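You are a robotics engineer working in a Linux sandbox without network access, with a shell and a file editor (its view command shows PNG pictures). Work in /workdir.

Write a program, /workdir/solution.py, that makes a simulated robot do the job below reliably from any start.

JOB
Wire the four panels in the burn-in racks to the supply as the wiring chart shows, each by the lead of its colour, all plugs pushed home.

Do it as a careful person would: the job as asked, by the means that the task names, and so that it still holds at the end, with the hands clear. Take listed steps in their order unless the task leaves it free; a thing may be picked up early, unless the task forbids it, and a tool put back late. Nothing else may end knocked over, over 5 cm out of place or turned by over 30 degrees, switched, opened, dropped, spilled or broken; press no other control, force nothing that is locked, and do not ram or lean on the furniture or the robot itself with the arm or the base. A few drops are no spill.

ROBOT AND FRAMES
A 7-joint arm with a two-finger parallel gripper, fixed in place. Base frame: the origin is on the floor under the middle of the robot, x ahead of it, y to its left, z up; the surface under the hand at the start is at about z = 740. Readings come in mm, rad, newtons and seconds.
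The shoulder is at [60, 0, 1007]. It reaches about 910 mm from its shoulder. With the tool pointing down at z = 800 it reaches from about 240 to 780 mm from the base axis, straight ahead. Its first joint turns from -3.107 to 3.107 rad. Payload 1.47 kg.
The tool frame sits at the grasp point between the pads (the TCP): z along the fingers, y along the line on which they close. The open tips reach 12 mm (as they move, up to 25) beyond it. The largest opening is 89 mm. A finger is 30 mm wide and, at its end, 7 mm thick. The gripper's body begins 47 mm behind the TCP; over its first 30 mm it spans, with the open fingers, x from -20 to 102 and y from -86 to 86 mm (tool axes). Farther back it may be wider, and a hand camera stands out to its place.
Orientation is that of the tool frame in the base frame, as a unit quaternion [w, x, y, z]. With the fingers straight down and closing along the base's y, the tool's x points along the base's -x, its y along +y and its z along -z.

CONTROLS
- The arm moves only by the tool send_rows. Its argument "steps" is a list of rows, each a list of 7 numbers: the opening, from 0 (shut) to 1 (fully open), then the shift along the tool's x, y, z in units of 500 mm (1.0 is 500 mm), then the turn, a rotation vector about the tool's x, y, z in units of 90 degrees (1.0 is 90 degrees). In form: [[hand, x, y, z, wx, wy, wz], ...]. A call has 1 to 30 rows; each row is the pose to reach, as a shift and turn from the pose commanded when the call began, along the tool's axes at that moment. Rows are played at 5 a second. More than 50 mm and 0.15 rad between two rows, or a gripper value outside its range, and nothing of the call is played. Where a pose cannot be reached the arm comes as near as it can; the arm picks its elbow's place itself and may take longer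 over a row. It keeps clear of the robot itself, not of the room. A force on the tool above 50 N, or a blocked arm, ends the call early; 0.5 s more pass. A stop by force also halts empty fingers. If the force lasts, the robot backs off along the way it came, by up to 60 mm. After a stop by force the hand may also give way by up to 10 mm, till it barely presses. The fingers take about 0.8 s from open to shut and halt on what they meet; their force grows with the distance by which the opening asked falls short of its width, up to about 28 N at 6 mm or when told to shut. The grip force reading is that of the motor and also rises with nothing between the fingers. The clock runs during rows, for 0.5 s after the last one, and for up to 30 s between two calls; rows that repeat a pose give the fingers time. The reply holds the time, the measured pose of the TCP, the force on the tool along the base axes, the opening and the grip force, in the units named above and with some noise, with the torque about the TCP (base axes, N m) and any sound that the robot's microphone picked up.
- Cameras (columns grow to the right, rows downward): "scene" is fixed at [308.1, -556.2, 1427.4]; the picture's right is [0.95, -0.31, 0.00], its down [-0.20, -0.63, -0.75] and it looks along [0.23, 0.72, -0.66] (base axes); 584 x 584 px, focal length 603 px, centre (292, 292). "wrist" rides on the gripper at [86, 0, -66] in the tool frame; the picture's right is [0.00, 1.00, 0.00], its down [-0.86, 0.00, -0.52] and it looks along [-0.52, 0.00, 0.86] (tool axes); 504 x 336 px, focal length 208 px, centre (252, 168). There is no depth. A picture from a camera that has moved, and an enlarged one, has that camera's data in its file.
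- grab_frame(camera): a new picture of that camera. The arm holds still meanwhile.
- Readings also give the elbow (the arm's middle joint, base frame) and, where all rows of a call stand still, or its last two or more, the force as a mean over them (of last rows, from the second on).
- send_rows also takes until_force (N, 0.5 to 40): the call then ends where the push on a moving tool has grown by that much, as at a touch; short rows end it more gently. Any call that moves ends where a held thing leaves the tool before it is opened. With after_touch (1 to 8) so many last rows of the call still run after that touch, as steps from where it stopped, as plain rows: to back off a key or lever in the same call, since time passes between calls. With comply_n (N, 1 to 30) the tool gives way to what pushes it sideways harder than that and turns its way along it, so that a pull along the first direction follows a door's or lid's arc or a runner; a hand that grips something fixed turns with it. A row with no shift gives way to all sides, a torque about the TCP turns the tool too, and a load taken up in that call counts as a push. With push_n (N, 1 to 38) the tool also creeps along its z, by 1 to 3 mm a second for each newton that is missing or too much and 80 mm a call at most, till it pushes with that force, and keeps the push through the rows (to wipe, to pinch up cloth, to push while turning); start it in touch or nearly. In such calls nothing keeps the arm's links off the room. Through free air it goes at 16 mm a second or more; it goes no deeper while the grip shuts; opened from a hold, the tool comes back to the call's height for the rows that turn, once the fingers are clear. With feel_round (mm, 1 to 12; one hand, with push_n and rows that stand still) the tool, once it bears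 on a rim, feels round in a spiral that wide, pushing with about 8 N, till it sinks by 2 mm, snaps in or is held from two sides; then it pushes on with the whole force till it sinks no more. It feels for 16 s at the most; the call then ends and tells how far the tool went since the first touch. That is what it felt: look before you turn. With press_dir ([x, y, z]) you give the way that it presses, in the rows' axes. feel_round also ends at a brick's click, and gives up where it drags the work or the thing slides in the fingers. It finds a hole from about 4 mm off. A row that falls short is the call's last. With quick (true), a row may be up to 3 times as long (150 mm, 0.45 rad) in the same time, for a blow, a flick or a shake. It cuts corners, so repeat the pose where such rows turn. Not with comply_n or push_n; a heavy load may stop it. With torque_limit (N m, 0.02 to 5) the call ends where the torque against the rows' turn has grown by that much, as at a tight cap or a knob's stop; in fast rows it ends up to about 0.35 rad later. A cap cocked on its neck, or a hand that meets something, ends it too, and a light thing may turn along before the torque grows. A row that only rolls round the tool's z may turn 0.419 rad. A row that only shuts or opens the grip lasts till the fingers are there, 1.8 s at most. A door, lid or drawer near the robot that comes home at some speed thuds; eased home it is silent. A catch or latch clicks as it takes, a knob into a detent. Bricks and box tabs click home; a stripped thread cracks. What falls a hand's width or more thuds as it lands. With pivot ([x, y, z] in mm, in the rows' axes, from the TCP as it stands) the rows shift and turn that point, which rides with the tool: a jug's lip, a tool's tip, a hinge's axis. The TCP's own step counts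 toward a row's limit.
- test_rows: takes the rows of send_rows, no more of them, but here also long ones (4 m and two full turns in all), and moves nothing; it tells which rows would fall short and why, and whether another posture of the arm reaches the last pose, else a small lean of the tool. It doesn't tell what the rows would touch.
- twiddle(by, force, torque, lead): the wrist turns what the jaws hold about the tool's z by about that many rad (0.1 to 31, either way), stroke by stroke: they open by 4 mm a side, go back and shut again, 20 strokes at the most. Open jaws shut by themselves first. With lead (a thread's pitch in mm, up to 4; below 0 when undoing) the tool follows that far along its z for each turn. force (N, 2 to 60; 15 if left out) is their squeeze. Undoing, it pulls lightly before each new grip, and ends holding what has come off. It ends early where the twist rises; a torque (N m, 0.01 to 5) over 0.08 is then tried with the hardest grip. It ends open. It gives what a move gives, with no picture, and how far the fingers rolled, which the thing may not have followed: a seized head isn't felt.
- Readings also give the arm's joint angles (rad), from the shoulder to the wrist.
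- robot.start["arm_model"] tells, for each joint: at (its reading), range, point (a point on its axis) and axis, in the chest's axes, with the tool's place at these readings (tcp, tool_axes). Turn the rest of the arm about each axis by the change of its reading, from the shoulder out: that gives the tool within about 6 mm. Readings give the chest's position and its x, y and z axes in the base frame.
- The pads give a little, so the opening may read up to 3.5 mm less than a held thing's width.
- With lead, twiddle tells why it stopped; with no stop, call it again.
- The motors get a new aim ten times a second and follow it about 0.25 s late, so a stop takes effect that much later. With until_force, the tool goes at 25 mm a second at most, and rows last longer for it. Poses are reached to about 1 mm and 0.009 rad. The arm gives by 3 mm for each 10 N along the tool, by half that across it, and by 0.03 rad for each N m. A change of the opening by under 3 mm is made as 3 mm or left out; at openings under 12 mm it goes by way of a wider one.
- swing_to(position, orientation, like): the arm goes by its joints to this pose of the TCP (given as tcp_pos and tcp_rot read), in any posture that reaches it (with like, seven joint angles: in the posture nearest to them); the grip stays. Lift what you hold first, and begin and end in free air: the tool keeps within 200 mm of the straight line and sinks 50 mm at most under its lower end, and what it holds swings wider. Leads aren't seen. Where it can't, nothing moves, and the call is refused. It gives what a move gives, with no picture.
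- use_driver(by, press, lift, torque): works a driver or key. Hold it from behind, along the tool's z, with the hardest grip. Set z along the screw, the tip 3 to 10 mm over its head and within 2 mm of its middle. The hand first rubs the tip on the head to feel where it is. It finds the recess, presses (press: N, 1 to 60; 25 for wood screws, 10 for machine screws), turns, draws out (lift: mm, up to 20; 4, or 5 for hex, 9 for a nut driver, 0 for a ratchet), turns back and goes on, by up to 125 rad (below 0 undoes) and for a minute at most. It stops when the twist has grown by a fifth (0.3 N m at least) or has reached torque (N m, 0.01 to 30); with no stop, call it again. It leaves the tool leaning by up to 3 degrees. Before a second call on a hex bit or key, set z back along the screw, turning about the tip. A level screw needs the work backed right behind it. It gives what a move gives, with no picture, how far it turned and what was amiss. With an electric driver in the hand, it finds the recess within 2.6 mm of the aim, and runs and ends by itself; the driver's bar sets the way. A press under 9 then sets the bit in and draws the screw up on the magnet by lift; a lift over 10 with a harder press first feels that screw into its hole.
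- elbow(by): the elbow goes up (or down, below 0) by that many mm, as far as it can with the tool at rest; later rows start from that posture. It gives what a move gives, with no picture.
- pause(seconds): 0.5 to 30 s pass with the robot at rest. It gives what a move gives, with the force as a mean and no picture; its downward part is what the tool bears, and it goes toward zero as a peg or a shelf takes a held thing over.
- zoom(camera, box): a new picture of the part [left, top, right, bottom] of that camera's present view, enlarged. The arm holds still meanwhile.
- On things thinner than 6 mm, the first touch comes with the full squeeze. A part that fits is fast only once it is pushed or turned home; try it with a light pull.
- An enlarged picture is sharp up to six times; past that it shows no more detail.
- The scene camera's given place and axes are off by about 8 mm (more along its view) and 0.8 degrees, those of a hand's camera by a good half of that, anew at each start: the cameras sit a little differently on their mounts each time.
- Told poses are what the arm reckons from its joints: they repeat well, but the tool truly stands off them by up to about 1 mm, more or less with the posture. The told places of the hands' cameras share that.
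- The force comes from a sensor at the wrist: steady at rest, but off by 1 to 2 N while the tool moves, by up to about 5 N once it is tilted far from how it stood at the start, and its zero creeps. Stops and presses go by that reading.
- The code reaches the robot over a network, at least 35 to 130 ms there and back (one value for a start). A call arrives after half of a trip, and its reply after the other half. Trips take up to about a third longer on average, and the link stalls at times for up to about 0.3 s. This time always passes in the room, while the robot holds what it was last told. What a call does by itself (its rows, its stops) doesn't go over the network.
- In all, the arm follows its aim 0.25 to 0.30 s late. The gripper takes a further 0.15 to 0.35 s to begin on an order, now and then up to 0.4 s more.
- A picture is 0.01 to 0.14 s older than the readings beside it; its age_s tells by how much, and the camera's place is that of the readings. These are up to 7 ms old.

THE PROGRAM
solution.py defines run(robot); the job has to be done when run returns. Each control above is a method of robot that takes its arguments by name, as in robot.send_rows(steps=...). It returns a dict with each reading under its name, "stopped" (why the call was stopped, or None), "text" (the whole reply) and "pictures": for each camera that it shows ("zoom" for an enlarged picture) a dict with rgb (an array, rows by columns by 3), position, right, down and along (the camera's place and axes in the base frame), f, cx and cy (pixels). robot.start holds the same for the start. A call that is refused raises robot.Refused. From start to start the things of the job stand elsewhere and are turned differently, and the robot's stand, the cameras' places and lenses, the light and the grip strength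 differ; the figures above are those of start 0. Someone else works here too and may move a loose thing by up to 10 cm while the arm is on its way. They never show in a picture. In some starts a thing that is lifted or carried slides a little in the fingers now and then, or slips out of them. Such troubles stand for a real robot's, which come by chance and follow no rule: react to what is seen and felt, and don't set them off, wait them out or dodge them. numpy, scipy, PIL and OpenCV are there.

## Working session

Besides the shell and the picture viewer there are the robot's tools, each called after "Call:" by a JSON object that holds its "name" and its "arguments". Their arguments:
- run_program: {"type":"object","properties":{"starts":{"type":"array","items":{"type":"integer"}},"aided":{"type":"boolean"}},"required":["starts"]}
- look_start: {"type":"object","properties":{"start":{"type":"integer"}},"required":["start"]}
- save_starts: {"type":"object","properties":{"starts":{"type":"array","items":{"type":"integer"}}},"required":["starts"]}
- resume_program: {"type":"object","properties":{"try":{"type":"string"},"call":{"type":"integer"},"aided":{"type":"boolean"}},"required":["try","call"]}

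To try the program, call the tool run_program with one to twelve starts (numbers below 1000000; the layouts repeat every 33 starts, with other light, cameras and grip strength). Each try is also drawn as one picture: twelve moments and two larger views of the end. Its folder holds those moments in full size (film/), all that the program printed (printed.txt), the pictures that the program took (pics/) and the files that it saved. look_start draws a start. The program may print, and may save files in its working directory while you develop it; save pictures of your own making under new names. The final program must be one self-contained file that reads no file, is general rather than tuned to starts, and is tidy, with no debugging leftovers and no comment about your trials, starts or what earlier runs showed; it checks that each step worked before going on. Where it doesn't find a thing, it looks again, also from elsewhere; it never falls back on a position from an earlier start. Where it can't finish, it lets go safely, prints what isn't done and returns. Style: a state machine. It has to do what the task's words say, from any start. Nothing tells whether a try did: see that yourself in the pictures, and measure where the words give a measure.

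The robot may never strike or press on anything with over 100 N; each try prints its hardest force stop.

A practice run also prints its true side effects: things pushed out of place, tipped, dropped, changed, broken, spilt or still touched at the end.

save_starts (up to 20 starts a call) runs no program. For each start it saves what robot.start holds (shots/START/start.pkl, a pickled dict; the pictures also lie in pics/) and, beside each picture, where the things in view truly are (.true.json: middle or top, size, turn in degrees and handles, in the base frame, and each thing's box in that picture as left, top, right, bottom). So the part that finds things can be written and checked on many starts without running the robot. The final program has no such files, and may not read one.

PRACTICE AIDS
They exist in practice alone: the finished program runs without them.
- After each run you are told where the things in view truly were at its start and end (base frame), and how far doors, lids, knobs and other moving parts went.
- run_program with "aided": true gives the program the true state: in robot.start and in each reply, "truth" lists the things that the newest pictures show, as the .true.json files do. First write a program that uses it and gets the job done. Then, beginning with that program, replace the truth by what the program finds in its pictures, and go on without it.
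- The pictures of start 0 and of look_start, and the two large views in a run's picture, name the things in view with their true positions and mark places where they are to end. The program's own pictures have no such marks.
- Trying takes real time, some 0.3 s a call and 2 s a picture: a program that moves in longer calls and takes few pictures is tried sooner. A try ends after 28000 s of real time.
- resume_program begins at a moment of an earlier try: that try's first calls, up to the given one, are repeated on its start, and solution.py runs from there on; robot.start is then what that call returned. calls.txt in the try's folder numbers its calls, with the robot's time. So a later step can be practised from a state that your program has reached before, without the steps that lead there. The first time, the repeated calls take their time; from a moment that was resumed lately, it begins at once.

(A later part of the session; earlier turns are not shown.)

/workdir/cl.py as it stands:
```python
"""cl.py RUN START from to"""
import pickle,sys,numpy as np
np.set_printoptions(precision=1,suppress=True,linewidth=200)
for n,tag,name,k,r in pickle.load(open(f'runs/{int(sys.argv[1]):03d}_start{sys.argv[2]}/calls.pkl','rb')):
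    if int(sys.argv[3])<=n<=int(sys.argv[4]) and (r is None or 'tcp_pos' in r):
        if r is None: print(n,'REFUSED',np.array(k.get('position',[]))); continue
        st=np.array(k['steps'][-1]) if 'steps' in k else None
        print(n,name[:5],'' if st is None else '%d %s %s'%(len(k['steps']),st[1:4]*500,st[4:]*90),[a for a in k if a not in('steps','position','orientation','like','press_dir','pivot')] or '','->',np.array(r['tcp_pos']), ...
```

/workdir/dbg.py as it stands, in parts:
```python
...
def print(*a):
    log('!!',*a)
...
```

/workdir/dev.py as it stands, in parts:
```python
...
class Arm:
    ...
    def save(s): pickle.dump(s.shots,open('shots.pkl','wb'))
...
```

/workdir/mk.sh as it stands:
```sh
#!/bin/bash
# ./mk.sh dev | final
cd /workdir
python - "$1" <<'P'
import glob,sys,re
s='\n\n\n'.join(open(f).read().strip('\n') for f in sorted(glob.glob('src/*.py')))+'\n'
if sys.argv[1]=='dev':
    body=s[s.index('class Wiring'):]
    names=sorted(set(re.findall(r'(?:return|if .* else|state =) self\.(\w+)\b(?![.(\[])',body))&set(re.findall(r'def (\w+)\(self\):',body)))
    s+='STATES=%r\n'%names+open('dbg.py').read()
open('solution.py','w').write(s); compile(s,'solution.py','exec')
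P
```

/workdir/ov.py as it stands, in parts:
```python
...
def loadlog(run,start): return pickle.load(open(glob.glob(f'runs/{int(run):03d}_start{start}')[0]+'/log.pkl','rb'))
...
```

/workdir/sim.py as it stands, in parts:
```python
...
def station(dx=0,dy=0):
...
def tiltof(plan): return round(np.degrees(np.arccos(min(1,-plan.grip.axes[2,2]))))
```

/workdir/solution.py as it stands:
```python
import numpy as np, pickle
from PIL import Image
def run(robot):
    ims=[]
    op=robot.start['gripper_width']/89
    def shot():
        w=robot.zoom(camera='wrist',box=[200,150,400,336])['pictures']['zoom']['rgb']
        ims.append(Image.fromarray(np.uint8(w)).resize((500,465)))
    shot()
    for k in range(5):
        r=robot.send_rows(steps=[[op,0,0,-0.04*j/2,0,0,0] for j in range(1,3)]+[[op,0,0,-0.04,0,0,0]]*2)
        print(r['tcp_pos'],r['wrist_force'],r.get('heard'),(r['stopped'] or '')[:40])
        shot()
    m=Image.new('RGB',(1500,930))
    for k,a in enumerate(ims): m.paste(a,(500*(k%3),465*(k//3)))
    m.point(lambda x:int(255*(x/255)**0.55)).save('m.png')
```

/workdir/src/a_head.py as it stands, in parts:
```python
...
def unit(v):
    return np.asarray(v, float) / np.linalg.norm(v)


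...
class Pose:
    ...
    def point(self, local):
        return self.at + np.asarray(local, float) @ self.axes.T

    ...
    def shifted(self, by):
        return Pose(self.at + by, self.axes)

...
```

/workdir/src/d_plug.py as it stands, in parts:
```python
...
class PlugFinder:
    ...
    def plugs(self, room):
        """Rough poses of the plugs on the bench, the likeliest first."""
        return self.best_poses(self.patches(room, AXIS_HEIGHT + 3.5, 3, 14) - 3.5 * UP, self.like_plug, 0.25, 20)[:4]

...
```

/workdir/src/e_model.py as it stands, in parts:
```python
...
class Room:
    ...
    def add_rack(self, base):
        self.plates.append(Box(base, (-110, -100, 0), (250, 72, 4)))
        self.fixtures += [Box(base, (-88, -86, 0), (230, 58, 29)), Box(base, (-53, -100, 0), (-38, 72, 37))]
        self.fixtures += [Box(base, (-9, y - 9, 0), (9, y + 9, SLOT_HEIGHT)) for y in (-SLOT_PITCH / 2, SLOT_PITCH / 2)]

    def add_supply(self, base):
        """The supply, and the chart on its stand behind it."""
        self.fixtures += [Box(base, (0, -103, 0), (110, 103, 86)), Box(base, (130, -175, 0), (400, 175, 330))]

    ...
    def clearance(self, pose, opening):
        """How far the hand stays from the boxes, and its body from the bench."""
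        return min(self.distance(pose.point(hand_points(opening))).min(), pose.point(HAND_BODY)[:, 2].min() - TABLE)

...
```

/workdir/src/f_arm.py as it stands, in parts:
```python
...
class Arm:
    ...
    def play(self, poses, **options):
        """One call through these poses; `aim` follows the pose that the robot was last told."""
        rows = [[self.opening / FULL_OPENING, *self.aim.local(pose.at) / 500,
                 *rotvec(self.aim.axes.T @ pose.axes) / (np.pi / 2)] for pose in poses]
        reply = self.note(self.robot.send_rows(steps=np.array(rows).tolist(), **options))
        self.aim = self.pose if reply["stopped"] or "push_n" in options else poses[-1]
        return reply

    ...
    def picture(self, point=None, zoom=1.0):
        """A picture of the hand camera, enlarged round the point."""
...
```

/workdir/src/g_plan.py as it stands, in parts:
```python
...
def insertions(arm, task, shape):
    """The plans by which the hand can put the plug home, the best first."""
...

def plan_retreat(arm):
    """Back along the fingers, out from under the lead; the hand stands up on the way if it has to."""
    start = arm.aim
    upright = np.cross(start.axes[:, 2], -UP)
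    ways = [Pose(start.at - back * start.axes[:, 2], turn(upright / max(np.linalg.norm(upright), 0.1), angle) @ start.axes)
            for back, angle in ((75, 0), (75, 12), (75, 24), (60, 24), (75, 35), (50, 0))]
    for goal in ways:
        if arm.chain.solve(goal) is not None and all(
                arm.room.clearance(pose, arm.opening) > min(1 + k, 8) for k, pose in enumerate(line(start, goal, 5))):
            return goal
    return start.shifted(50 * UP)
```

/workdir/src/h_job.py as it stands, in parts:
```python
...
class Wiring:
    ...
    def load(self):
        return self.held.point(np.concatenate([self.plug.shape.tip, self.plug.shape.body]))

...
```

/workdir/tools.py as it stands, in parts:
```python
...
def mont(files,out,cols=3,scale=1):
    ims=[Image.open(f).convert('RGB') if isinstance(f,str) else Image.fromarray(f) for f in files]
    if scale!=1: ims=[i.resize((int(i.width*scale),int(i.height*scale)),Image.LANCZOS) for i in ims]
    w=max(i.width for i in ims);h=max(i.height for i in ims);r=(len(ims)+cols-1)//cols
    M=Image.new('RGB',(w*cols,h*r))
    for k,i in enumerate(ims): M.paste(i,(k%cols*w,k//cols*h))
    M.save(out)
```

Call:
{"name": "resume_program", "arguments": {"try": "022_start2", "call": 401}}

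```text
start 2: the program ran to its end; ended at 526 s after 11 calls; force stops 0; side effects: none; picture: runs/025_start2/film.png
truly, at the start (base frame, mm): red test lead middle [439.0, 38.0, 742.0]; flat red plug middle [447.0, -223.0, 746.0], turned -104.0 degrees; round red plug middle [430.0, 300.0, 746.0], turned 4.0 degrees; yellow test lead middle [474.0, 180.0, 742.0]; flat yellow plug middle [462.0, 439.0, 746.0], turned -102.0 degrees; round yellow plug middle [497.0, -79.0, 746.0], turned 5.0 degrees; blue test lead middle [538.0, 97.0, 743.0]; flat blue plug middle [518.0, -155.0, 746.0], turned -82.0 degrees; round blue plug middle [542.0, 344.0, 746.0], turned 12.0 degrees; white test lead middle [554.0, 182.0, 742.0]; flat white plug middle [550.0, 443.0, 746.0], turned -103.0 degrees; round white plug middle [559.0, -80.0, 746.0], turned 3.0 degrees; terminal block middle [513.0, -568.0, 764.0], turned -90.0 degrees
truly, at the end (base frame, mm): red test lead middle [567.0, -113.0, 787.0]; flat red plug middle [685.0, -175.0, 789.0], turned 88.0 degrees; round red plug middle [642.0, 8.0, 780.0], turned -88.0 degrees; yellow test lead middle [657.0, 245.0, 776.0]; flat yellow plug middle [686.0, 435.0, 791.0], turned 90.0 degrees; round yellow plug middle [642.0, 56.0, 780.0], turned 98.0 degrees; blue test lead middle [631.0, -55.0, 792.0]; flat blue plug middle [686.0, -254.0, 790.0], turned -90.0 degrees; round blue plug middle [642.0, 104.0, 781.0], turned -110.0 degrees; white test lead middle [634.0, 184.0, 778.0]; flat white plug middle [685.0, 353.0, 790.0], turned 91.0 degrees; round white plug middle [642.0, 152.0, 780.0], turned 95.0 degrees; wiring chart middle [887.0, 80.0, 908.0], turned -93.0 degrees
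[686.3, -147.7, 815.6] [0.7, -1.4, -0.8] None 
[686.0, -139.0, 833.5] [0.7, -1.3, -0.7] None 
[686.2, -130.6, 851.6] [0.7, -1.3, -0.6] None 
[686.4, -121.8, 869.4] [0.6, -2.3, -1.3] None 
[686.7, -112.4, 887.3] [1.3, -1.3, -0.7] None
```

View /workdir/runs/025_start2/m.png

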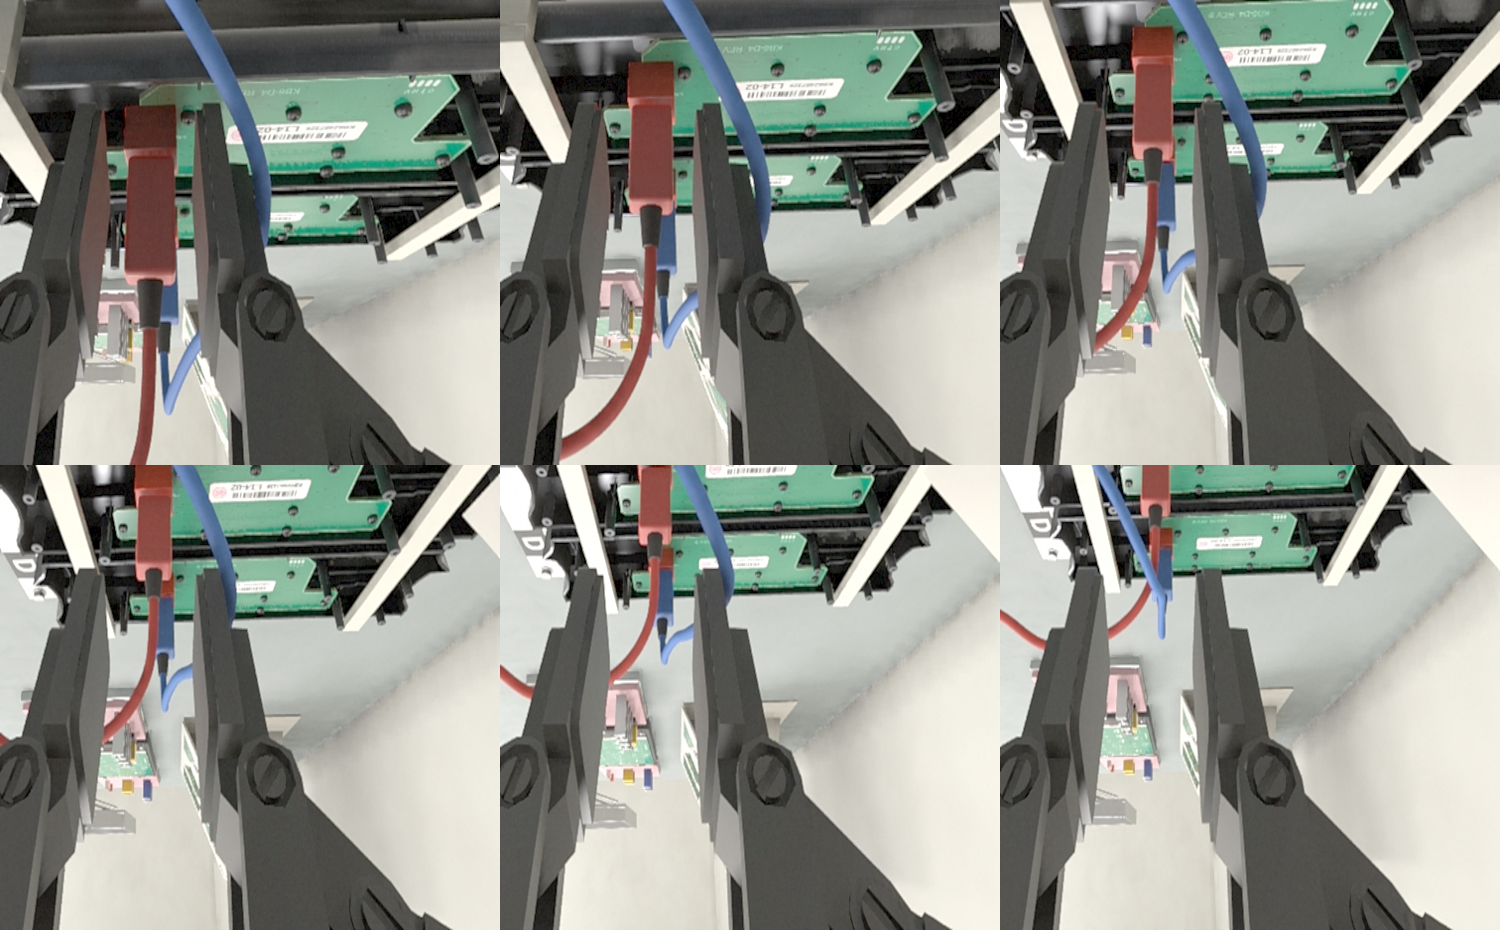

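```bash
cd /workdir; awk '/^#1[34][0-9] /{p=1} /^#3[0-9][0-9] /{p=0} p' runs/022_start1/log.txt | cut -c1-150 | head -70; python cl.py 22 2 276 308 | cut -c1-150
```

```text
#137 release 
#139 locate blue lead to channel 2
      fit#145 round 12.0 0.40 1.00 [ 0.3 -0.   0.9] [ 1.4 -2.2 -0.2]
      fit#145 flat 15.0 0.26 1.00 [ 0.2 -0.5 -0.2] [-2.1 -0.9 -1.3]
      fit#145 flat 12.0 0.34 1.00 [-0.5  0.3 -4.3] [-1.1  6.6  1.5]
   at [623.1 194.5 746. ] yaw 77 ([623.0, 195.0, 746.0], -12.0) 12.0 tilt None
#146 tow blue lead to channel 2
   pinch [573.7 -27.9 765.8] plug [623.1 194.5 746. ] to [380.   72.1 768.8]
   pinched 2.8 [573.9 -28.  766.2] 27.9
#167 search blue lead to channel 2
#180 locate blue lead to channel 2
      fit#185 round 12.0 0.33 1.00 [ 0.2 -0.1  3.8] [-2.1 16.6  0.7]
      fit#185 flat 15.0 0.29 1.00 [-0.1 -0.1  0.8] [-0.7  4.4  0.2]
      fit#185 flat 12.0 0.30 1.00 [-0.3  0.3 -2.1] [1.4 6.4 1.2]
   crowded
   at [497.9  72.7 749.8] yaw -42 ([497.0, 73.0, 750.0], -180.0) 12.0 tilt 0
#186 grasp 
      fit#190 round 12.0 0.37 1.00 [-0.2  0.4 -0. ] [0.  0.  0.2]
      fit#194 round 12.0 0.41 0.99 [-2.8  0.3 -4. ] [ 0.  -6.9  1.4]
   width 11.5
#194 carry 
      fit#196 round 12.0 0.38 1.00 [-5.3  0.3 -5.7] [ 0.  -9.7  1.1]
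#196 insert 
      press [-5.   0.3 -6.3] [ 0.   0.2 -0.2] []
      felt [4.6 8.1 8.2] [-0.7 -0.4 -0.3] []
      press2 [5.8 8.  6.4] [-0.8 -0.4 -0.3] []
!! insert: the plug did not snap in; it stayed -5.7 mm short
#211 recover 
#214 search blue lead to channel 2
#219 locate blue lead to channel 2
      fit#224 round 12.0 0.44 1.00 [0.2 0.1 1.6] [0.2 1.4 0.3]
      fit#224 flat 15.0 0.27 1.00 [-0.  -0.   1.3] [0.9 1.2 0. ]
      fit#224 flat 12.0 0.32 1.00 [-0.5  0.1 -2.8] [-1.5  7.9  0.9]
   at [631.5  92.9 747.6] yaw -7 ([631.0, 93.0, 747.0], -135.0) 12.0 tilt None
#225 tow blue lead to channel 2
   pinch [527.2 113.1 765.8] plug [631.5  92.9 747.6] to [460.  193.1 768.8]
   pinched 3.7 [527.5 113.7 769. ] 27.7
#243 search blue lead to channel 2
#248 locate blue lead to channel 2
      fit#253 round 12.0 0.36 1.00 [0.  0.2 5.9] [ 2.8 11.8  1.8]
      fit#253 flat 15.0 0.27 1.00 [-0.  -0.   2.2] [-1.9  3.8  1.6]
      fit#253 flat 12.0 0.30 1.00 [-0.4  0.2 -0.6] [0.4 6.7 0.9]
   at [546.2 131.7 751.9] yaw -34 ([545.0, 132.0, 751.0], 163.0) 12.0 tilt 0
#254 tow blue lead to channel 2
   pinch [510.5 158.2 765.8] plug [546.2 131.7 751.9] to [420.  198.2 768.8]
   pinched 2.3 [510.7 158.5 766.3] 28.0
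#274 search blue lead to channel 2
#283 locate blue lead to channel 2
      fit#288 round 12.0 0.39 1.00 [ 0.3 -0.   0.3] [ 0.8 -0.2  0.1]
      fit#288 flat 15.0 0.25 1.00 [ 0.2  0.  -3.5] [-4.8 -7.3 -0.4]
      fit#288 flat 12.0 0.31 1.00 [-0.2 -0.  -5. ] [-0.6  1.9  0.2]
   at [458.9 173.9 746. ] yaw -31 ([459.0, 174.0, 746.0], -122.0) 12.0 tilt 0
#289 grasp 
      fit#293 round 12.0 0.32 1.00 [-0.1  0.1  0. ] [ 0.  -0.  -0.1]
      fit#297 round 12.0 0.43 0.87 [-1.3  0.3 -0.7] [-0.  -2.8  0.2]
   width 11.5
#297 carry 
      fit#299 round 12.0 0.42 1.00 [-2.3 -0.  -2.5] [-0.  -3.2  0.6]
#299 insert 
      press [-0.2  0.2  0.4] [0.  0.1 0.1] ['snap']
277 send_ 3 [15.6  0.  15.5] [0. 0. 0.]  -> [ 666.2 -258.1  810.4] [0.2 2.5 1.8] 12.2  
278 send_ 1 [1.7 0.2 1.1] [0. 0. 0.]  -> [ 665.8 -256.8  807.9] [0.3 2.4 2. ] 12.2  
279 send_ 1 [ 1.5 -0.7  1.3] [0. 0. 0.]  -> [ 664.8 -258.1  805.9] [0.4 2.6 1.8] 12.2  
280 send_ 1 [1.  0.2 1.8] [0. 0. 0.]  -> [ 665.7 -257.9  803.6] [0.4 2.3 1.7] 12.2  
281 send_ 1 [1.5 0.1 1.3] [0. 0. 0.]  -> [ 665.8 -257.9  802.4] [0.3 2.3 1.7] 12.2  
282 send_ 1 [1.5 0.1 1.3] [0. 0. 0.]  -> [ 665.8 -257.9  802.3] [-0.8  3.   4.8] 12.2  
283 send_ 1 [1.5 0.1 1.3] [0. 0. 0.]  -> [ 665.9 -258.   802.2] [-2.3  3.7  7.7] 12.2  
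284 send_ 1 [3.1 0.4 1.9] [0. 0. 0.]  -> [ 665.7 -257.9  802. ] [-2.4  3.3 10.7] 12.2  
285 send_ 1 [3.1 0.3 1.8] [0. 0. 0.]  -> [ 665.7 -257.7  801.9] [-3.3  4.2 15.3] 12.2  
286 send_ 1 [3.3 0.6 1.6] [0. 0. 0.]  -> [ 665.5 -257.6  801.8] [-3.2  3.8 18.6] 12.2  
287 send_ 1 [3.3 0.5 1.6] [0. 0. 0.]  -> [ 665.4 -257.6  801.6] [-2.7  3.2 21.6] 12.2  
288 send_ 1 [3.2 0.2 1.8] [0. 0. 0.]  -> [ 665.2 -257.7  801.4] [-4.4  4.1 26.5] 12.2  
289 send_ 1 [3.6 0.6 1.3] [0. 0. 0.]  -> [ 665.  -257.9  801.3] [-4.2  3.6 29.5] 12.2  
290 send_ 1 [-21.9  -2.8 -12.4] [0. 0. 0.]  -> [ 665.6 -258.1  802.4] [-0.3  2.7  3.9] 12.2  
291 send_ 3 [0. 0. 0.] [0. 0. 0.] ['push_n', 'feel_round'] -> [ 663.7 -257.1  798.9] [0.8 2.  3.3] 12.2  stopped in row 3: it sank and bears again, or
292 send_ 1 [ 2.4 -0.1  2.6] [0. 0. 0.]  -> [ 663.6 -257.1  798.8] [-2.1  3.4  8.3] 12.2  
293 send_ 1 [3.1 0.3 1.9] [0. 0. 0.]  -> [ 663.5 -257.1  798.7] [-4.6  4.5 12.5] 12.2  
294 send_ 1 [3.7 0.7 1.2] [0. 0. 0.]  -> [ 663.7 -257.1  797.1] [-2.   3.5 14.7] 12.2  
295 send_ 1 [3.  0.4 1.9] [0. 0. 0.]  -> [ 663.6 -257.1  797. ] [-4.6  4.7 19.4] 12.2  
296 send_ 1 [3.7 0.8 1.2] [0. 0. 0.]  -> [ 663.4 -257.   796.9] [-2.2  3.7 21.6] 12.2  
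297 send_ 1 [3.1 0.4 1.8] [0. 0. 0.]  -> [ 663.2 -257.   796.7] [-2.7  3.4 26.3] 12.2  
298 send_ 1 [3.2 0.3 1.7] [0. 0. 0.]  -> [ 662.9 -257.1  796.8] [-3.2  3.9 29.9] 12.2  
299 send_ 1 [3.3 0.5 1.6] [0. 0. 0.]  -> [ 662.7 -257.1  796.7] [-2.9  3.5 33.2] 12.2  
300 send_ 1 [-23.1  -3.4 -13.2] [0. 0. 0.]  -> [ 663.4 -257.1  797.2] [2.6 2.  3.6] 12.2  
301 send_ 1 [-4.2 -0.2 -2.9] [0. 0. 0.]  -> [ 663.6 -257.1  797.4] [ 5.   0.9 -2.4] 12.2  
302 send_ 1 [-4.7 -0.6 -2.3] [0. 0. 0.]  -> [ 664.1 -257.2  798.1] [ 5.2  1.3 -6.8] 12.2  
303 send_ 1 [-4.8 -0.5 -2.2] [0. 0. 0.]  -> [ 666.9 -259.   811.4] [0.4 2.3 1.9] 12.2  
304 send_ 1 [-3.6 -0.1 -3.5] [0. 0. 0.]  -> [ 666.9 -258.6  816. ] [0.4 2.2 1.7] 12.2  
305 send_ 1 [-3.6 -0.2 -3.5] [0. 0. 0.]  -> [ 666.8 -258.6  821. ] [0.4 2.4 1.5] 12.2  
306 send_ 1 [-3.6 -0.1 -3.5] [0. 0. 0.]  -> [ 666.6 -258.6  825.8] [0.3 2.5 1.8] 12.2  
307 send_ 1 [-3.6 -0.  -3.5] [0. 0. 0.]  -> [ 666.8 -258.3  831.1] [0.1 2.5 1.5] 12.2  
308 send_ 1 [0.7 0.2 0.1] [0. 0. 0.]  -> [ 666.9 -258.4  831.3] [0.2 2.5 1.3] 12.2  
```

```bash
cd /workdir; cat sim.py | head -40; cat lib.py; python - <<'E'
import re
p='src/g_plan.py'; s=open(p).read()
i=s.index('def plan_retreat')
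s=s[:i]+'''def plan_retreat(arm, length):
    """The tool's poses back along the fingers, so that leads slide off them; upward where the room is in the way."""
    path = [arm.aim]
    for _ in range(length // 5):
        least = min(4, arm.room.clearance(path[-1], arm.opening))
        steps = [path[-1].shifted(5 * unit(steep * UP - arm.aim.axes[:, 2])) for steep in (0, 0.5, 1.5, 5, 100)]
        path.append(next((pose for pose in steps if arm.room.clearance(pose, arm.opening) >= least), steps[-1]))
    return path[1:]
'''
open(p,'w').write(s)
E
cat > exp_ret.py <<'E'

import pickle
from PIL import Image
def run(robot):
    st=pickle.load(open('/workdir/shots/0/start.pkl','rb'))
    class R:
        start=dict(st,**{k:v for k,v in robot.start.items() if k!='pictures'}); Refused=robot.Refused
        def __getattr__(s,n): return getattr(robot,n)
    R.start['arm_model']=st['arm_model']
    arm=Arm(R()); arm.opening=27
    dx=50*(arm.pose.at[0]>715)
    for y in (444,-166): arm.room.add_rack(Pose(np.array([686.+dx,y,740]),np.eye(3)))
    arm.room.add_supply(Pose(np.array([655.+dx,130,740]),np.eye(3)))
    path=plan_retreat(arm,140); ims=[]
    for k in range(0,len(path),4):
        r=arm.play(path[k:k+4],until_force=4)
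        print(np.round(r['tcp_pos']),r['wrist_force'],r.get('heard') or '',(r['stopped'] or '')[:40])
        ims.append(Image.fromarray(np.uint8(arm.picture().rgb[110:,120:400])).resize((420,339)))
    m=Image.new('RGB',(1680,678))
    for k,a in enumerate(ims): m.paste(a,(420*(k%4),339*(k//4)))
    m.point(lambda x:int(255*(x/255)**0.6)).save('m.png')
E
./mk.sh final; cat exp_ret.py >> solution.py; ls shots | head -30 | tr '\n' ' '
```

```text
from lib import *
class FakeRobot:
    class Refused(Exception): pass
    def __init__(s): s.start=pickle.load(open('shots/0/start.pkl','rb'))
def station(dx=0,dy=0):
    W=Wiring(FakeRobot()); o=np.array([dx,dy,0.])
    racks=[Pose(np.array([686,444,775.5])+o,np.eye(3)),Pose(np.array([686,-166,775.5])+o,np.eye(3))]
    sup=Pose(np.array([655,130,780.])+o,np.eye(3)); W.furnish(racks,sup)
    R=turn([0,1,0],90)@turn([1,0,0],90); T={}
    for n,y,c,h in zip('ABCD',(485,403,-125,-207),('yellow','white','red','blue'),(106,202,58,154)):
        r=Task(c+'R',c,'round',Pose(np.array([655,h,780.])+o,np.eye(3))); f=Task(n,c,'flat',Pose(np.array([686,y,775.5])+o,R),other_end=r); r.other_end=f
        T[n]=f; T[n.lower()]=r
    return W,T
def put(arm,pose,opening):
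    arm.aim=arm.pose=pose; arm.joints=arm.chain.solve(pose); arm.opening=opening
def tiltof(plan): return round(np.degrees(np.arccos(min(1,-plan.grip.axes[2,2]))))
import glob,pickle
import os
_here=os.path.dirname(os.path.abspath(__file__))
exec(compile(''.join(open(f).read() for f in sorted(glob.glob(_here+'/src/*.py'))),'all.py','exec'))
np.set_printoptions(precision=2,suppress=True,linewidth=190)
STARTS=[1,2,4,5,7,8,9,11,13,15]
def calib(S):
    m=Mount(); V=lambda t:[View(x,m) for x in S[:-1] if x['tag']==t]
    racks=sorted(find_racks(V('over')[0]),key=lambda r:-r[1]); si=[]
    for k,t in enumerate(('AB','CD')):
        for v in V(t):
            uv=find_slots(v,racks[k])
            if uv is None: print('  no slots',t)
            else: si.append((v,[2*k,2*k+1],uv))
    for v in V('supply'):
        uv=find_holes(v)
        if uv is None: print('  no holes')
        else: si.append((v,[4,5,6,7],uv))
    X,rms=triangulate(m,si,np.array([SLOT_HEIGHT]*4+[HOLE_HEIGHT]*4))
    return m,V,X,rms,racks
0 1 10 11 12 13 14 15 16 17 18 19 2 3 4 5 6 7 8 9 
```

Call:
{"name": "resume_program", "arguments": {"try": "022_start0", "call": 258}}

```text
start 0: the program ran to its end; ended at 327 s after 14 calls; force stops 0; side effects: none; picture: runs/026_start0/film.png
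truly, at the start (base frame, mm): red test lead middle [572.0, 33.0, 742.0]; flat red plug middle [533.0, -225.0, 746.0], turned -122.0 degrees; round red plug middle [609.0, 292.0, 746.0], turned -7.0 degrees; yellow test lead middle [483.0, 270.0, 742.0]; flat yellow plug middle [524.0, 527.0, 746.0], turned -150.0 degrees; round yellow plug middle [442.0, 11.0, 746.0], turned -7.0 degrees; blue test lead middle [481.0, 99.0, 742.0]; flat blue plug middle [430.0, -157.0, 746.0], turned -135.0 degrees; round blue plug middle [532.0, 356.0, 746.0], turned -10.0 degrees; white test lead middle [595.0, 208.0, 743.0]; flat white plug middle [567.0, 464.0, 746.0], turned 15.0 degrees; round white plug middle [677.0, -38.0, 746.0], turned -160.0 degrees
truly, at the end (base frame, mm): red test lead middle [575.0, 4.0, 753.0]; flat red plug middle [505.0, -209.0, 746.0], turned -158.0 degrees; round red plug middle [642.0, 58.0, 780.0], turned -86.0 degrees; yellow test lead middle [626.0, 284.0, 798.0]; flat yellow plug middle [686.0, 484.0, 790.0], turned 91.0 degrees; round yellow plug middle [642.0, 106.0, 780.0], turned 100.0 degrees; blue test lead middle [499.0, 82.0, 752.0]; flat blue plug middle [419.0, -145.0, 747.0], turned 167.0 degrees; round blue plug middle [642.0, 154.0, 780.0], turned -90.0 degrees; white test lead middle [605.0, 244.0, 784.0]; flat white plug middle [685.0, 403.0, 789.0], turned -89.0 degrees; round white plug middle [642.0, 202.0, 780.0], turned -91.0 degrees; wiring chart middle [882.0, 126.0, 908.0], turned -87.0 degrees
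[686. 379. 816.] [-1.3, -1.5, 0.0]  
[686. 368. 833.] [-1.4, -1.0, -0.2]  
[685. 357. 849.] [-1.2, -1.1, -0.5]  
[685. 344. 866.] [-1.7, -0.6, 0.0]  
[685. 333. 882.] [-1.6, -1.2, 0.0]  
[686. 322. 898.] [-1.3, -1.0, 0.4]  
[685. 310. 915.] [-1.3, -1.4, 0.3]
```

```bash
cd /workdir; for s in 0 2 4 5; do grep -n -A4 " tow " runs/022_start$s/log.txt | cut -c1-120 | sed -n 1,12p; echo; done; python - <<'E'
from ov import *
from PIL import Image
ims=[]
for s,n in((0,346),(2,497),(4,493),(5,390)):
    L=loadlog(22,s); p=[p for p in L if p['n']>=n-2 and p['tag']=='tow'][0]
    im=np.asarray(p['rgb'],np.float32); im=np.clip(im*225/np.percentile(im,99.5),0,255).astype(np.uint8); print(p['n'],im.shape)
    ims.append(cv2.resize(im,(700,467)))
mont(ims,'v/a.png',2)
E
```

```text
143:#343 tow white lead to panel B
144-   pinch [584.4 239.2 765.8] plug [624.3 -98.4 747.5] to [520.  299.2 768.8]
145-   pinched 3.3 [584.4 238.9 766.7] 27.5
146-#374 search white lead to panel B
147-#390 locate white lead to panel B
--
150:#421 tow white lead to panel B
151-   pinch [546.5 246.6 765.8] plug [624.2 -98.8 747.5] to [520.  326.6 768.8]
152-   pinched 3.3 [546.6 246.1 766.7] 27.8
153-!! tow: the lead does not come freely
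154-#450 search white lead to panel B
--

235:#494 tow blue lead to panel D
236-!! tow: no free piece of the lead is in sight
237-#509 recover 
238-#509 search blue lead to panel D
239-!! search: the plug for the blue lead to panel D is not seen on the bench
240:#538 tow blue lead to panel D
241-!! tow: no free piece of the lead is in sight
242-#553 recover 
243-#553 search blue lead to panel D
244-!! search: the plug for the blue lead to panel D is not seen on the bench
245:#582 tow blue lead to panel D
246-!! tow: no free piece of the lead is in sight

78:#219 tow white lead to panel B
79-   pinch [569.2 335.  765.8] plug [564.7 475.4 746. ] to [500.  275.  768.8]
80-   pinched 1.8 [568.9 335.2 767.2] 28.0
81-#248 search white lead to panel B
82-#253 locate white lead to panel B
--
168:#490 tow white lead to panel B
169-   pinch [531.6 240.5 765.8] plug [ 583.2 -241.6  747.5] to [480.  320.5 768.8]
170-   pinched 3.1 [531.5 240.5 766.3] 27.7
171-!! tow: the lead does not come freely
172-#520 search white lead to panel B

153:#387 tow white lead to panel B
154-!! tow: the free piece of the lead is not found again
155-#403 recover 
156-#403 locate red lead to panel C
157-      fit#408 flat 15.0 0.52 1.00 [ 0.  -0.1 -1.5] [-1.5  0.6  0.1]
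--
171:#466 tow white lead to panel B
172-!! tow: the free piece of the lead is not found again
173-#482 recover 
174-#482 search white lead to panel B
175-!! search: the plug for the white lead to panel B is not seen on the bench
176:#510 tow white lead to panel B

348 (336, 504, 3)
499 (336, 504, 3)
495 (336, 504, 3)
389 (336, 504, 3)
```

View /workdir/v/a.png

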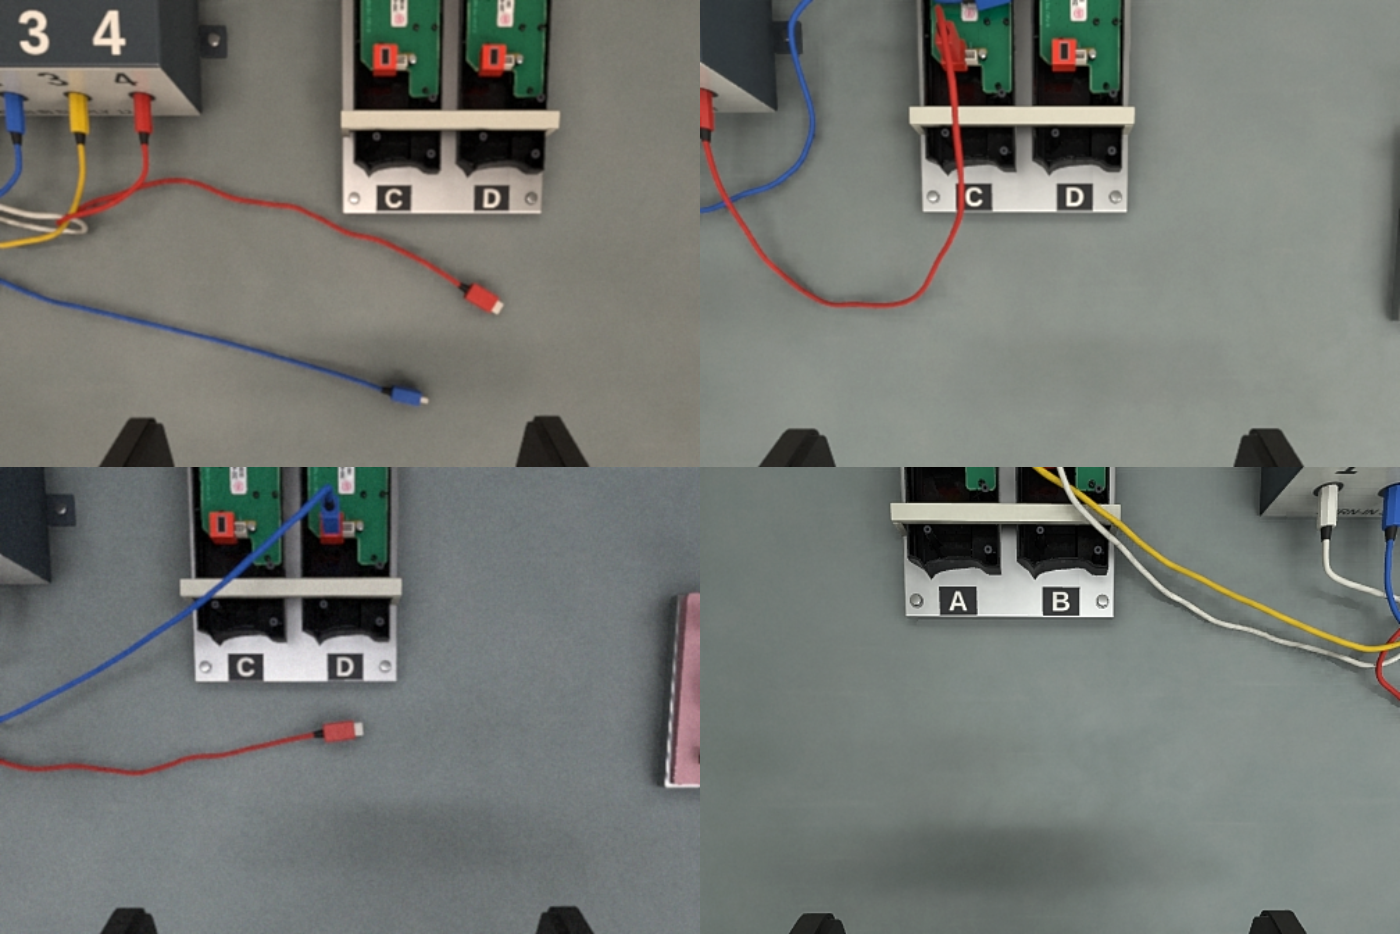

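```bash
cd /workdir; sed -n 128,143p runs/022_start0/log.txt | cut -c1-130; echo; sed -n 68,78p runs/022_start4/log.txt | cut -c1-130;  sed -n 148,168p runs/022_start4/log.txt | cut -c1-130; python - <<'E'
from ov import *
for s in (0,4):
  for p in loadlog(22,s):
    if p['tag']=='search' and 'fits' in p and p['n']>280 and p['n']<460: print(s,p['n'],[(f[0],f[4].round(),round(f[6],2),round(f[7],2)) for f in p['fits']][:1])
E
```

```text
      seen 0.3253149688243866 False
      fit#285 flat 15.0 0.28 0.00 [ 0.5 -1.3 -0.7] [-3.1  4.9 -3.9]
      fit#285 flat 15.0 0.26 0.00 [ 4.5 -0.  -0.6] [2.3 5.4 0.7]
      fit#285 flat 15.0 0.21 0.00 [-0.2 -0.3 -0.2] [0.2 2.2 2.6]
      seen 0.27639302611351013 False
      fit#292 flat 15.0 0.28 0.45 [-1.3  0.2  0.8] [-2.2 -4.9  0.6]
      fit#292 flat 15.0 0.27 0.45 [ 2.3 -0.2  0.6] [-2.9 -5.   0.8]
      fit#292 flat 15.0 0.28 0.46 [ 6.1 -0.3  0.6] [-3.1 -4.9  0.5]
      seen 0.2802143394947052 False
   out white lead to panel B None [668.0, 433.0, 773.0]
!! inspect: the white lead to panel B has come out
#292 search white lead to panel B
#310 locate white lead to panel B
#313 search white lead to panel B
!! search: the plug for the white lead to panel B is not seen on the bench
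#343 tow white lead to panel B

   width 15.0
#192 carry 
      fit#197 flat 15.0 0.49 1.00 [ 0.1  0.3 -2.6] [ 0.  -1.8  1.1]
#197 insert 
      press [ 0.2  0.2 -0.3] [0.3 0.1 0.3] ['snap']
#209 release 
#211 locate white lead to panel B
      fit#218 flat 15.0 0.50 1.00 [ 0.9  0.  -1.9] [-3.  -2.5  0.8]
      fit#218 flat 12.0 0.46 1.00 [ 0.3 -1.1 -2.4] [15.2 -4.7 -2.1]
   at [564.7 475.4 746. ] yaw 92 ([565.0, 474.0, 746.0], -16.0) 15.0 tilt None
#219 tow white lead to panel B
      fit#420 flat 15.0 0.19 0.97 [ 0.2 -0.1  2.4] [-2.3 -1.4 -0.6]
      fit#420 flat 12.0 0.20 0.98 [-0.  -0.4  1.6] [-3.1  2.2  0.7]
!! locate: what lies there does not look like a plug
#420 recover 
#420 locate blue lead to panel D
      fit#427 flat 15.0 0.36 1.00 [ 0.6 -0.1 -1. ] [-2.3 -0.1  0.1]
      fit#427 flat 12.0 0.33 1.00 [ 0.4 -0.1 -3.3] [5.2 1.2 0.9]
   crowded
   at [534.1 -90.8 746. ] yaw -100 ([534.0, -90.0, 746.0], -38.0) 15.0 tilt 55
#428 grasp 
      fit#432 flat 15.0 0.52 1.00 [-0.  -0.2  0. ] [ 0.  -0.   0.2]
      fit#436 flat 15.0 0.46 1.00 [-0.   0.  -1.6] [-0.   1.1  0.7]
   width 14.7
#436 carry 
      fit#441 flat 15.0 0.47 1.00 [ 0.3 -0.9 -2.4] [-0.   1.1  0.2]
#441 insert 
      press [ 2.1  0.8 -0.2] [-0.1 -0.1 -0.2] ['snap']
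#454 release 
#456 search white lead to panel B
!! search: the plug for the white lead to panel B is not seen on the bench
#490 tow white lead to panel B
0 299 [('flat', array([ 421., -147.,  746.]), 0.21, 1.0)]
0 307 [('flat', array([ 506., -211.,  746.]), 0.44, 1.0)]
0 310 [('flat', array([623., -95., 746.]), 0.2, 0.79)]
0 333 [('flat', array([786., 317., 746.]), 0.12, 0.98)]
0 390 [('flat', array([623., -95., 746.]), 0.19, 0.76)]
4 323 [('flat', array([602., 512., 746.]), 0.28, 0.91)]
4 332 [('flat', array([621., 513., 746.]), 0.28, 0.33)]
4 351 [('flat', array([622., -94., 746.]), 0.2, 0.76)]
4 355 [('flat', array([577., 373., 746.]), 0.27, 0.59)]
4 374 [('flat', array([622., -93., 746.]), 0.21, 0.74)]
4 400 [('flat', array([ 585., -241.,  746.]), 0.28, 0.54)]
4 401 [('flat', array([ 584., -160.,  746.]), 0.24, 1.0)]
4 402 [('flat', array([ 584., -184.,  746.]), 0.26, 1.0)]
4 403 [('flat', array([ 502., -544.,  746.]), 0.17, 0.99)]
4 412 [('flat', array([ 498., -504.,  746.]), 0.27, 1.0)]
4 413 [('flat', array([595., -98., 746.]), 0.2, 0.91)]
4 414 [('flat', array([ 546., -501.,  746.]), 0.16, 0.95)]
4 415 [('flat', array([ 504., -525.,  746.]), 0.18, 0.53)]
```

```bash
cd /workdir; cat > t16.py <<'E'
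from sim import *
for dx,dy in((0,0),(50,0),(0,-50),(50,-50),(0,50)):
  W,T=station(dx,dy); arm=W.arm
  for n in 'abcd': arm.room.plugs[T[n]]=Box(T[n].socket,(-65,-8,-8),(0,8,8))
  out=[]
  for n,o in (('A',None),('A','B'),('B','A'),('D',None),('D','C'),('C','D')):
    if o: arm.room.plugs[T[o]]=Box(T[o].socket,(-65,-8,-8),(0,8,8))
    for sh in (FLAT,FLAT_ON_EDGE):
        P=insertions(arm,T[n],sh); out.append('%s%s%s:%s'%(n,'|'+o if o else '','e' if sh is FLAT_ON_EDGE else '',' '.join('%d%s'%(tiltof(p),'+-'[int(p.seat.axes[1,2]<0)] if sh is FLAT else '') for p in P)))
    if o: del arm.room.plugs[T[o]]
  print(dx,dy); print('  '+'\n  '.join(a+'   '+b for a,b in zip(out[::2],out[1::2])))
E
python t16.py
```

```text
0 0
  A:55- 60- 50- 45- 40- 35- 30-   Ae:55 60 50 65 45 40 35 30
  A|B:60-   A|Be:55 60 50 65 45 40 35 30
  B|A:55- 60- 50- 65- 45- 40- 35- 30-   B|Ae:55 60 50 65 45 40 35 30
  D:55+ 60+ 50+ 65+ 45+ 40+ 35+ 30+ 60- 65-   De:55 60 50 65 45 40 35 30
  D|C:60+ 65+ 60- 65-   D|Ce:55 60 50 65 45 40 35 30
  C|D:65+ 60- 65-   C|De:55 60 50 65 45 40 35
50 0
  A:35- 30-   Ae:55 50 45 40 35 30
  A|B:   A|Be:55 50 45 40 35 30
  B|A:55- 50- 45- 40- 35- 30-   B|Ae:55 60 50 65 45 40 35 30
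  D:55+ 60+ 50+ 65+ 45+ 40+ 35+ 30+   De:55 60 50 65 45 40 35 30
  D|C:60+ 65+   D|Ce:55 60 50 65 45 40 35 30
  C|D:65+ 65-   C|De:55 60 50 65 45 40
0 -50
  A:55- 60- 50- 65- 45- 40- 35- 30-   Ae:55 60 50 65 45 40 35 30
  A|B:60- 65-   A|Be:55 60 50 65 45 40 35 30
  B|A:55- 60- 50- 65- 45- 40- 35- 30-   B|Ae:55 60 50 65 45 40 35 30
  D:55+ 60+ 50+ 65+ 45+ 40+ 35+ 30+   De:55 60 50 65 45 40 35 30
  D|C:60+ 65+   D|Ce:55 60 50 65 45 40 35 30
  C|D:65+ 60- 65-   C|De:55 60 50 65 45 40 35 30
50 -50
  A:45- 40- 35- 30-   Ae:55 60 50 65 45 40 35 30
  A|B:   A|Be:55 60 50 65 45 40 35 30
  B|A:55- 60- 50- 65- 45- 40- 35- 30-   B|Ae:55 60 50 65 45 40 35 30
  D:55+ 60+ 50+ 65+ 45+ 40+ 35+ 30+   De:55 60 50 65 45 40 35 30
  D|C:60+ 65+   D|Ce:55 60 50 65 45 40 35 30
  C|D:65+   C|De:55 60 50 65 45 40 35 30
0 50
  A:45- 40- 35- 30-   Ae:55 50 45 40 35 30
  A|B:   A|Be:55 50 45 40 35 30
  B|A:55- 60- 50- 65- 45- 40- 35- 30-   B|Ae:55 60 50 65 45 40 35 30
  D:55+ 60+ 50+ 65+ 45+ 40+ 35+ 30+ 55- 60- 50- 65-   De:55 60 50 65 45 40 35 30
  D|C:60+ 65+ 55- 60- 50- 65-   D|Ce:55 60 50 65 45 40 35 30
  C|D:65+ 60- 65-   C|De:55 60 50 65 45 40
```

```bash
cd /workdir; for s in 2 7 4; do grep -h "   out\|  press" runs/022_start$s/log.txt | sed 's/lead to //' | cut -c1-100| head -20; echo; done; python - <<'E'
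from ov import *
for s,nm in((2,'flat yellow plug'),(7,'flat red plug'),(7,'flat yellow plug')):
    last=None
    for p in loadlog(22,s):
        t=p['truth'].get(nm)
        if t and t['centre'][2]>780 and t!=last and t['centre']!=(last or {}).get('centre'): print(s,p['n'],p['tag'],{k:v for k,v in t.items() if k not in('box','name')}); last=t
E
```

```text
      press [-0.8  0.3  0.5] [ 0.1 -0.1  0. ] ['snap']
      press [-0.   0.   0.4] [-0.1  0.1 -0.1] ['snap']
      press [-2.1  0.1  0.4] [ 0.1 -0.  -0.1] ['snap']
      press [-1.7 -0.2  1.1] [0.2 0.1 0.1] ['snap']
      press [-0.4 -1.1 -0. ] [0.  0.2 0. ] ['snap']
      press [-6.5 -0.5  0.5] [-0.2  0.2  0.1] []
      press2 [-0.5  0.3  2.4] [-0.7  2.  -2.3] ['snap']
      press [-5.4  0.3 -0.1] [-0.1  0.1  0.1] []
      press2 [-0.4 -0.5  2.1] [0.2 0.6 0.5] []
      press [-7.   0.6  0.5] [-0.1  0.1 -0.2] []
      press2 [-0.5  1.1  0.7] [-0.4  0.1 -0. ] ['snap']
      press [-4.2  0.8  0.9] [ 0.1  0.1 -0.1] []
      press2 [0.2 1.2 1.1] [ 2.2  0.6 -0.5] ['snap']
   out yellow channel 3 -0.4539848406853326 [642.0, 56.0, 780.0]
   out white channel 1 -0.5136290882844271 [642.0, 152.0, 780.0]
   out red channel 4 -0.07817433635244954 [642.0, 8.0, 780.0]
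   out blue channel 2 -0.5496226533349883 [642.0, 104.0, 781.0]
   out yellow panel A 3.056597446924798 [686.0, 435.0, 791.0]
   out white panel B 0.11905733662138121 [685.0, 353.0, 790.0]
   out blue panel D None [727.0, -202.0, 774.0]

      press [ 0.4  0.2 -0.3] [-0.   0.2 -0.1] ['snap']
      press [ 0.1  0.7 -0. ] [-0.  -0.  -0.1] ['snap']
      press [-0.5  0.1  0.6] [-0.1 -0.2  0.2] ['snap']
      press [-0.5  0.2 -0.2] [-0.1  0.1 -0.1] ['snap']
      press [-0.3  0.4 -0.1] [-0.1  0.4 -0. ] ['snap']
      press [-0.8 -0.2 -1.6] [-0.  0. -0.] ['snap']
      press [-1.3 -0.4 -0.1] [-0.1  0.1 -0. ] []
      press2 [ 0.2 -0.3 -0.2] [ 0.   0.4 -1.9] []
      press [ 0.7 -0.5 -0. ] [ 0.1 -0.   0. ] ['snap']
      press [-0.3 -0.5 -0.2] [-0.1  0.2 -0.1] ['snap']
   out yellow channel 3 -0.022428873562950393 [642.0, 106.0, 780.0]
   out white channel 1 0.5148731717782565 [642.0, 201.0, 780.0]
   out red channel 4 0.10959356979770254 [642.0, 58.0, 781.0]
   out blue channel 2 -0.32125336033776064 [642.0, 154.0, 780.0]
   out yellow panel A -0.019572512798276695 [684.0, 485.0, 790.0]
   out white panel B -0.0404953957068984 [685.0, 403.0, 789.0]
   out blue panel D 1.212095324112056 [685.0, -206.0, 789.0]
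   out red panel C -0.18064254105934185 [685.0, -125.0, 790.0]

      press [-1.4 -1.   0.4] [-0.   0.1  0. ] ['snap']
      press [-0.1 -1.2  0.9] [ 0.   0.2 -0.2] ['snap']
      press [-1.9 -1.1 -0.3] [-0.1  0.   0. ] ['snap']
      press [-0.7 -1.1  0.5] [-0.1 -0.  -0.2] ['snap']
      press [ 0.2  0.2 -0.3] [0.3 0.1 0.3] ['snap']
      press [ 1.3  0.  -0. ] [0.1 0.2 0.3] ['snap']
   out yellow channel 3 0.8065747147084873 [642.0, 107.0, 780.0]
   out white channel 1 -0.4077410513690964 [642.0, 202.0, 780.0]
   out red channel 4 0.818120637425906 [642.0, 59.0, 780.0]
   out blue channel 2 -0.9625032249476458 [642.0, 154.0, 780.0]
   out yellow panel A -0.72808568056098 [685.0, 484.0, 790.0]
   out white panel B None [662.0, 380.0, 775.0]
      press [ 2.1  0.8 -0.2] [-0.1 -0.1 -0.2] ['snap']
      press [-0.2 -0.1 -0. ] [ 0.1 -0.1 -0. ] ['snap']

2 191 grasp {'centre': [463.0, 438.0, 786.0], 'size': [12.0, 15.0, 42.0], 'yaw': 26.0, 'tilt': 90, 'foot_top_z': [780.0, 792.0]}
2 196 carry {'centre': [687.0, 435.0, 824.0], 'size': [12.0, 15.0, 42.0], 'yaw': 91.0, 'tilt': 0, 'foot_top_z': [803.0, 845.0]}
2 215 locate {'centre': [683.0, 434.0, 791.0], 'size': [12.0, 15.0, 42.0], 'yaw': 91.0, 'tilt': 10, 'foot_top_z': [769.0, 813.0]}
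2 231 carry {'centre': [687.0, 435.0, 791.0], 'size': [12.0, 15.0, 42.0], 'yaw': 89.0, 'tilt': 3, 'foot_top_z': [770.0, 812.0]}
2 407 inspect {'centre': [686.0, 435.0, 791.0], 'size': [12.0, 15.0, 42.0], 'yaw': 90.0, 'tilt': 3, 'foot_top_z': [770.0, 812.0]}
7 369 grasp {'centre': [465.0, -208.0, 786.0], 'size': [12.0, 15.0, 42.0], 'yaw': -1.0, 'tilt': 90, 'foot_top_z': [780.0, 792.0]}
7 374 carry {'centre': [685.0, -126.0, 825.0], 'size': [12.0, 15.0, 42.0], 'yaw': 90.0, 'tilt': 5, 'foot_top_z': [804.0, 846.0]}
7 392 inspect {'centre': [685.0, -125.0, 790.0], 'size': [12.0, 15.0, 42.0], 'yaw': 91.0, 'tilt': 2, 'foot_top_z': [768.0, 811.0]}
7 191 grasp {'centre': [525.0, 486.0, 781.0], 'size': [12.0, 15.0, 42.0], 'yaw': 75.0, 'tilt': 100, 'foot_top_z': [772.0, 791.0]}
7 196 carry {'centre': [685.0, 488.0, 825.0], 'size': [12.0, 15.0, 42.0], 'yaw': 91.0, 'tilt': 10, 'foot_top_z': [803.0, 846.0]}
7 217 locate {'centre': [684.0, 485.0, 790.0], 'size': [12.0, 15.0, 42.0], 'yaw': 89.0, 'tilt': 6, 'foot_top_z': [768.0, 811.0]}
7 233 carry {'centre': [687.0, 485.0, 790.0], 'size': [12.0, 15.0, 42.0], 'yaw': 89.0, 'tilt': 3, 'foot_top_z': [769.0, 811.0]}
7 250 search {'centre': [684.0, 485.0, 790.0], 'size': [12.0, 15.0, 42.0], 'yaw': 90.0, 'tilt': 6, 'foot_top_z': [769.0, 811.0]}
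```

```bash
cd /workdir; python cl.py 22 2 200 214 | cut -c1-150; python ov.py 22 2 426 427 428 429 430 431 432 433 2>&1 | tail -1; grep -n -B5 "out yellow lead to panel" runs/022_start2/log.txt | cut -c1-120
```

```text
200 send_ 1 [0.9 0.4 1.8] [0. 0. 0.]  -> [687.4 414.5 805.1] [-0.3  0.6  2.9] 15.2  
201 send_ 1 [1.  0.4 1.7] [0. 0. 0.]  -> [687.  414.2 804.4] [0.3 1.3 4. ] 15.2  
202 send_ 1 [0.9 0.1 1.8] [0. 0. 0.]  -> [687.2 414.3 803.5] [-2.3 -1.4  7.8] 15.2  
203 send_ 1 [2.5 0.7 2.6] [0. 0. 0.]  -> [687.1 414.1 803.4] [-2.4 -0.8 10.9] 15.2  
204 send_ 1 [2.3 0.7 2.7] [0. 0. 0.]  -> [686.9 414.  803.2] [-1.6  0.1 13.5] 15.2  
205 send_ 1 [2.  0.4 2.9] [0. 0. 0.]  -> [686.9 413.9 803.1] [-3.7 -1.3 17.1] 15.2  
206 send_ 1 [2.5 1.2 2.6] [0. 0. 0.]  -> [686.5 413.7 803.2] [-2.8 -1.6 20.2] 15.2  
207 send_ 1 [2.6 0.8 2.6] [0. 0. 0.]  -> [685.5 414.  797.3] [ 0.6  1.7 17. ] 15.2 snap 
208 send_ 1 [ -9.7  -3.  -11. ] [0. 0. 0.]  -> [685.7 414.4 797.7] [1.1 2.  3.7] 15.2  
209 send_ 3 [0. 0. 0.] [0. 0. 0.]  -> [685.4 414.2 797. ] [-0.3  1.3  1.6] 27.0  
210 send_ 10 [  0.   0. -75.] [0. 0. 0.]  -> [686.3 376.1 862.6] [-0.5  1.3  1.4] 27.0  
211 swing   -> [636.2 386.  855.2] [-0.4  1.4  1.7] 27.0  
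212 swing   -> [587.4 392.4 846.9] [-0.7  1.   1.6] 27.0  
213 swing   -> [540.9 396.7 836.7] [-0.5  1.3  1.8] 27.0  
214 send_ 3 [0. 0. 0.] [0. 0. 0.]  -> [541.1 396.9 836.6] [-0.5  1.1  1.6] 88.9  
163-   out blue lead to channel 2 -0.5496226533349883 [642.0, 104.0, 781.0]
164-      fit#416 flat 15.0 0.52 1.00 [-2.9  0.2  0.4] [-0.9  2.8 -1.3]
165-      fit#416 flat 15.0 0.52 1.00 [0.9 0.1 0.4] [-1.5  2.9 -0.5]
166-      fit#416 flat 15.0 0.52 1.00 [4.9 0.1 0.4] [-1.1  2.8 -0.5]
167-      seen 0.5229814052581787 True
168:   out yellow lead to panel A 3.056597446924798 [686.0, 435.0, 791.0]
--
213-   out blue lead to channel 2 -0.5581333012545255 [642.0, 104.0, 781.0]
214-      fit#453 flat 15.0 0.51 1.00 [-3.1  0.3  0.7] [-0.3  2.8 -1. ]
215-      fit#453 flat 15.0 0.52 1.00 [1.  0.3 0.6] [ 0.2  2.9 -0.7]
216-      fit#453 flat 15.0 0.52 1.00 [ 4.5 -0.1  0.9] [-0.3  3.  -0.7]
217-      seen 0.5154712796211243 True
218:   out yellow lead to panel A 3.020944412603058 [686.0, 435.0, 791.0]
```

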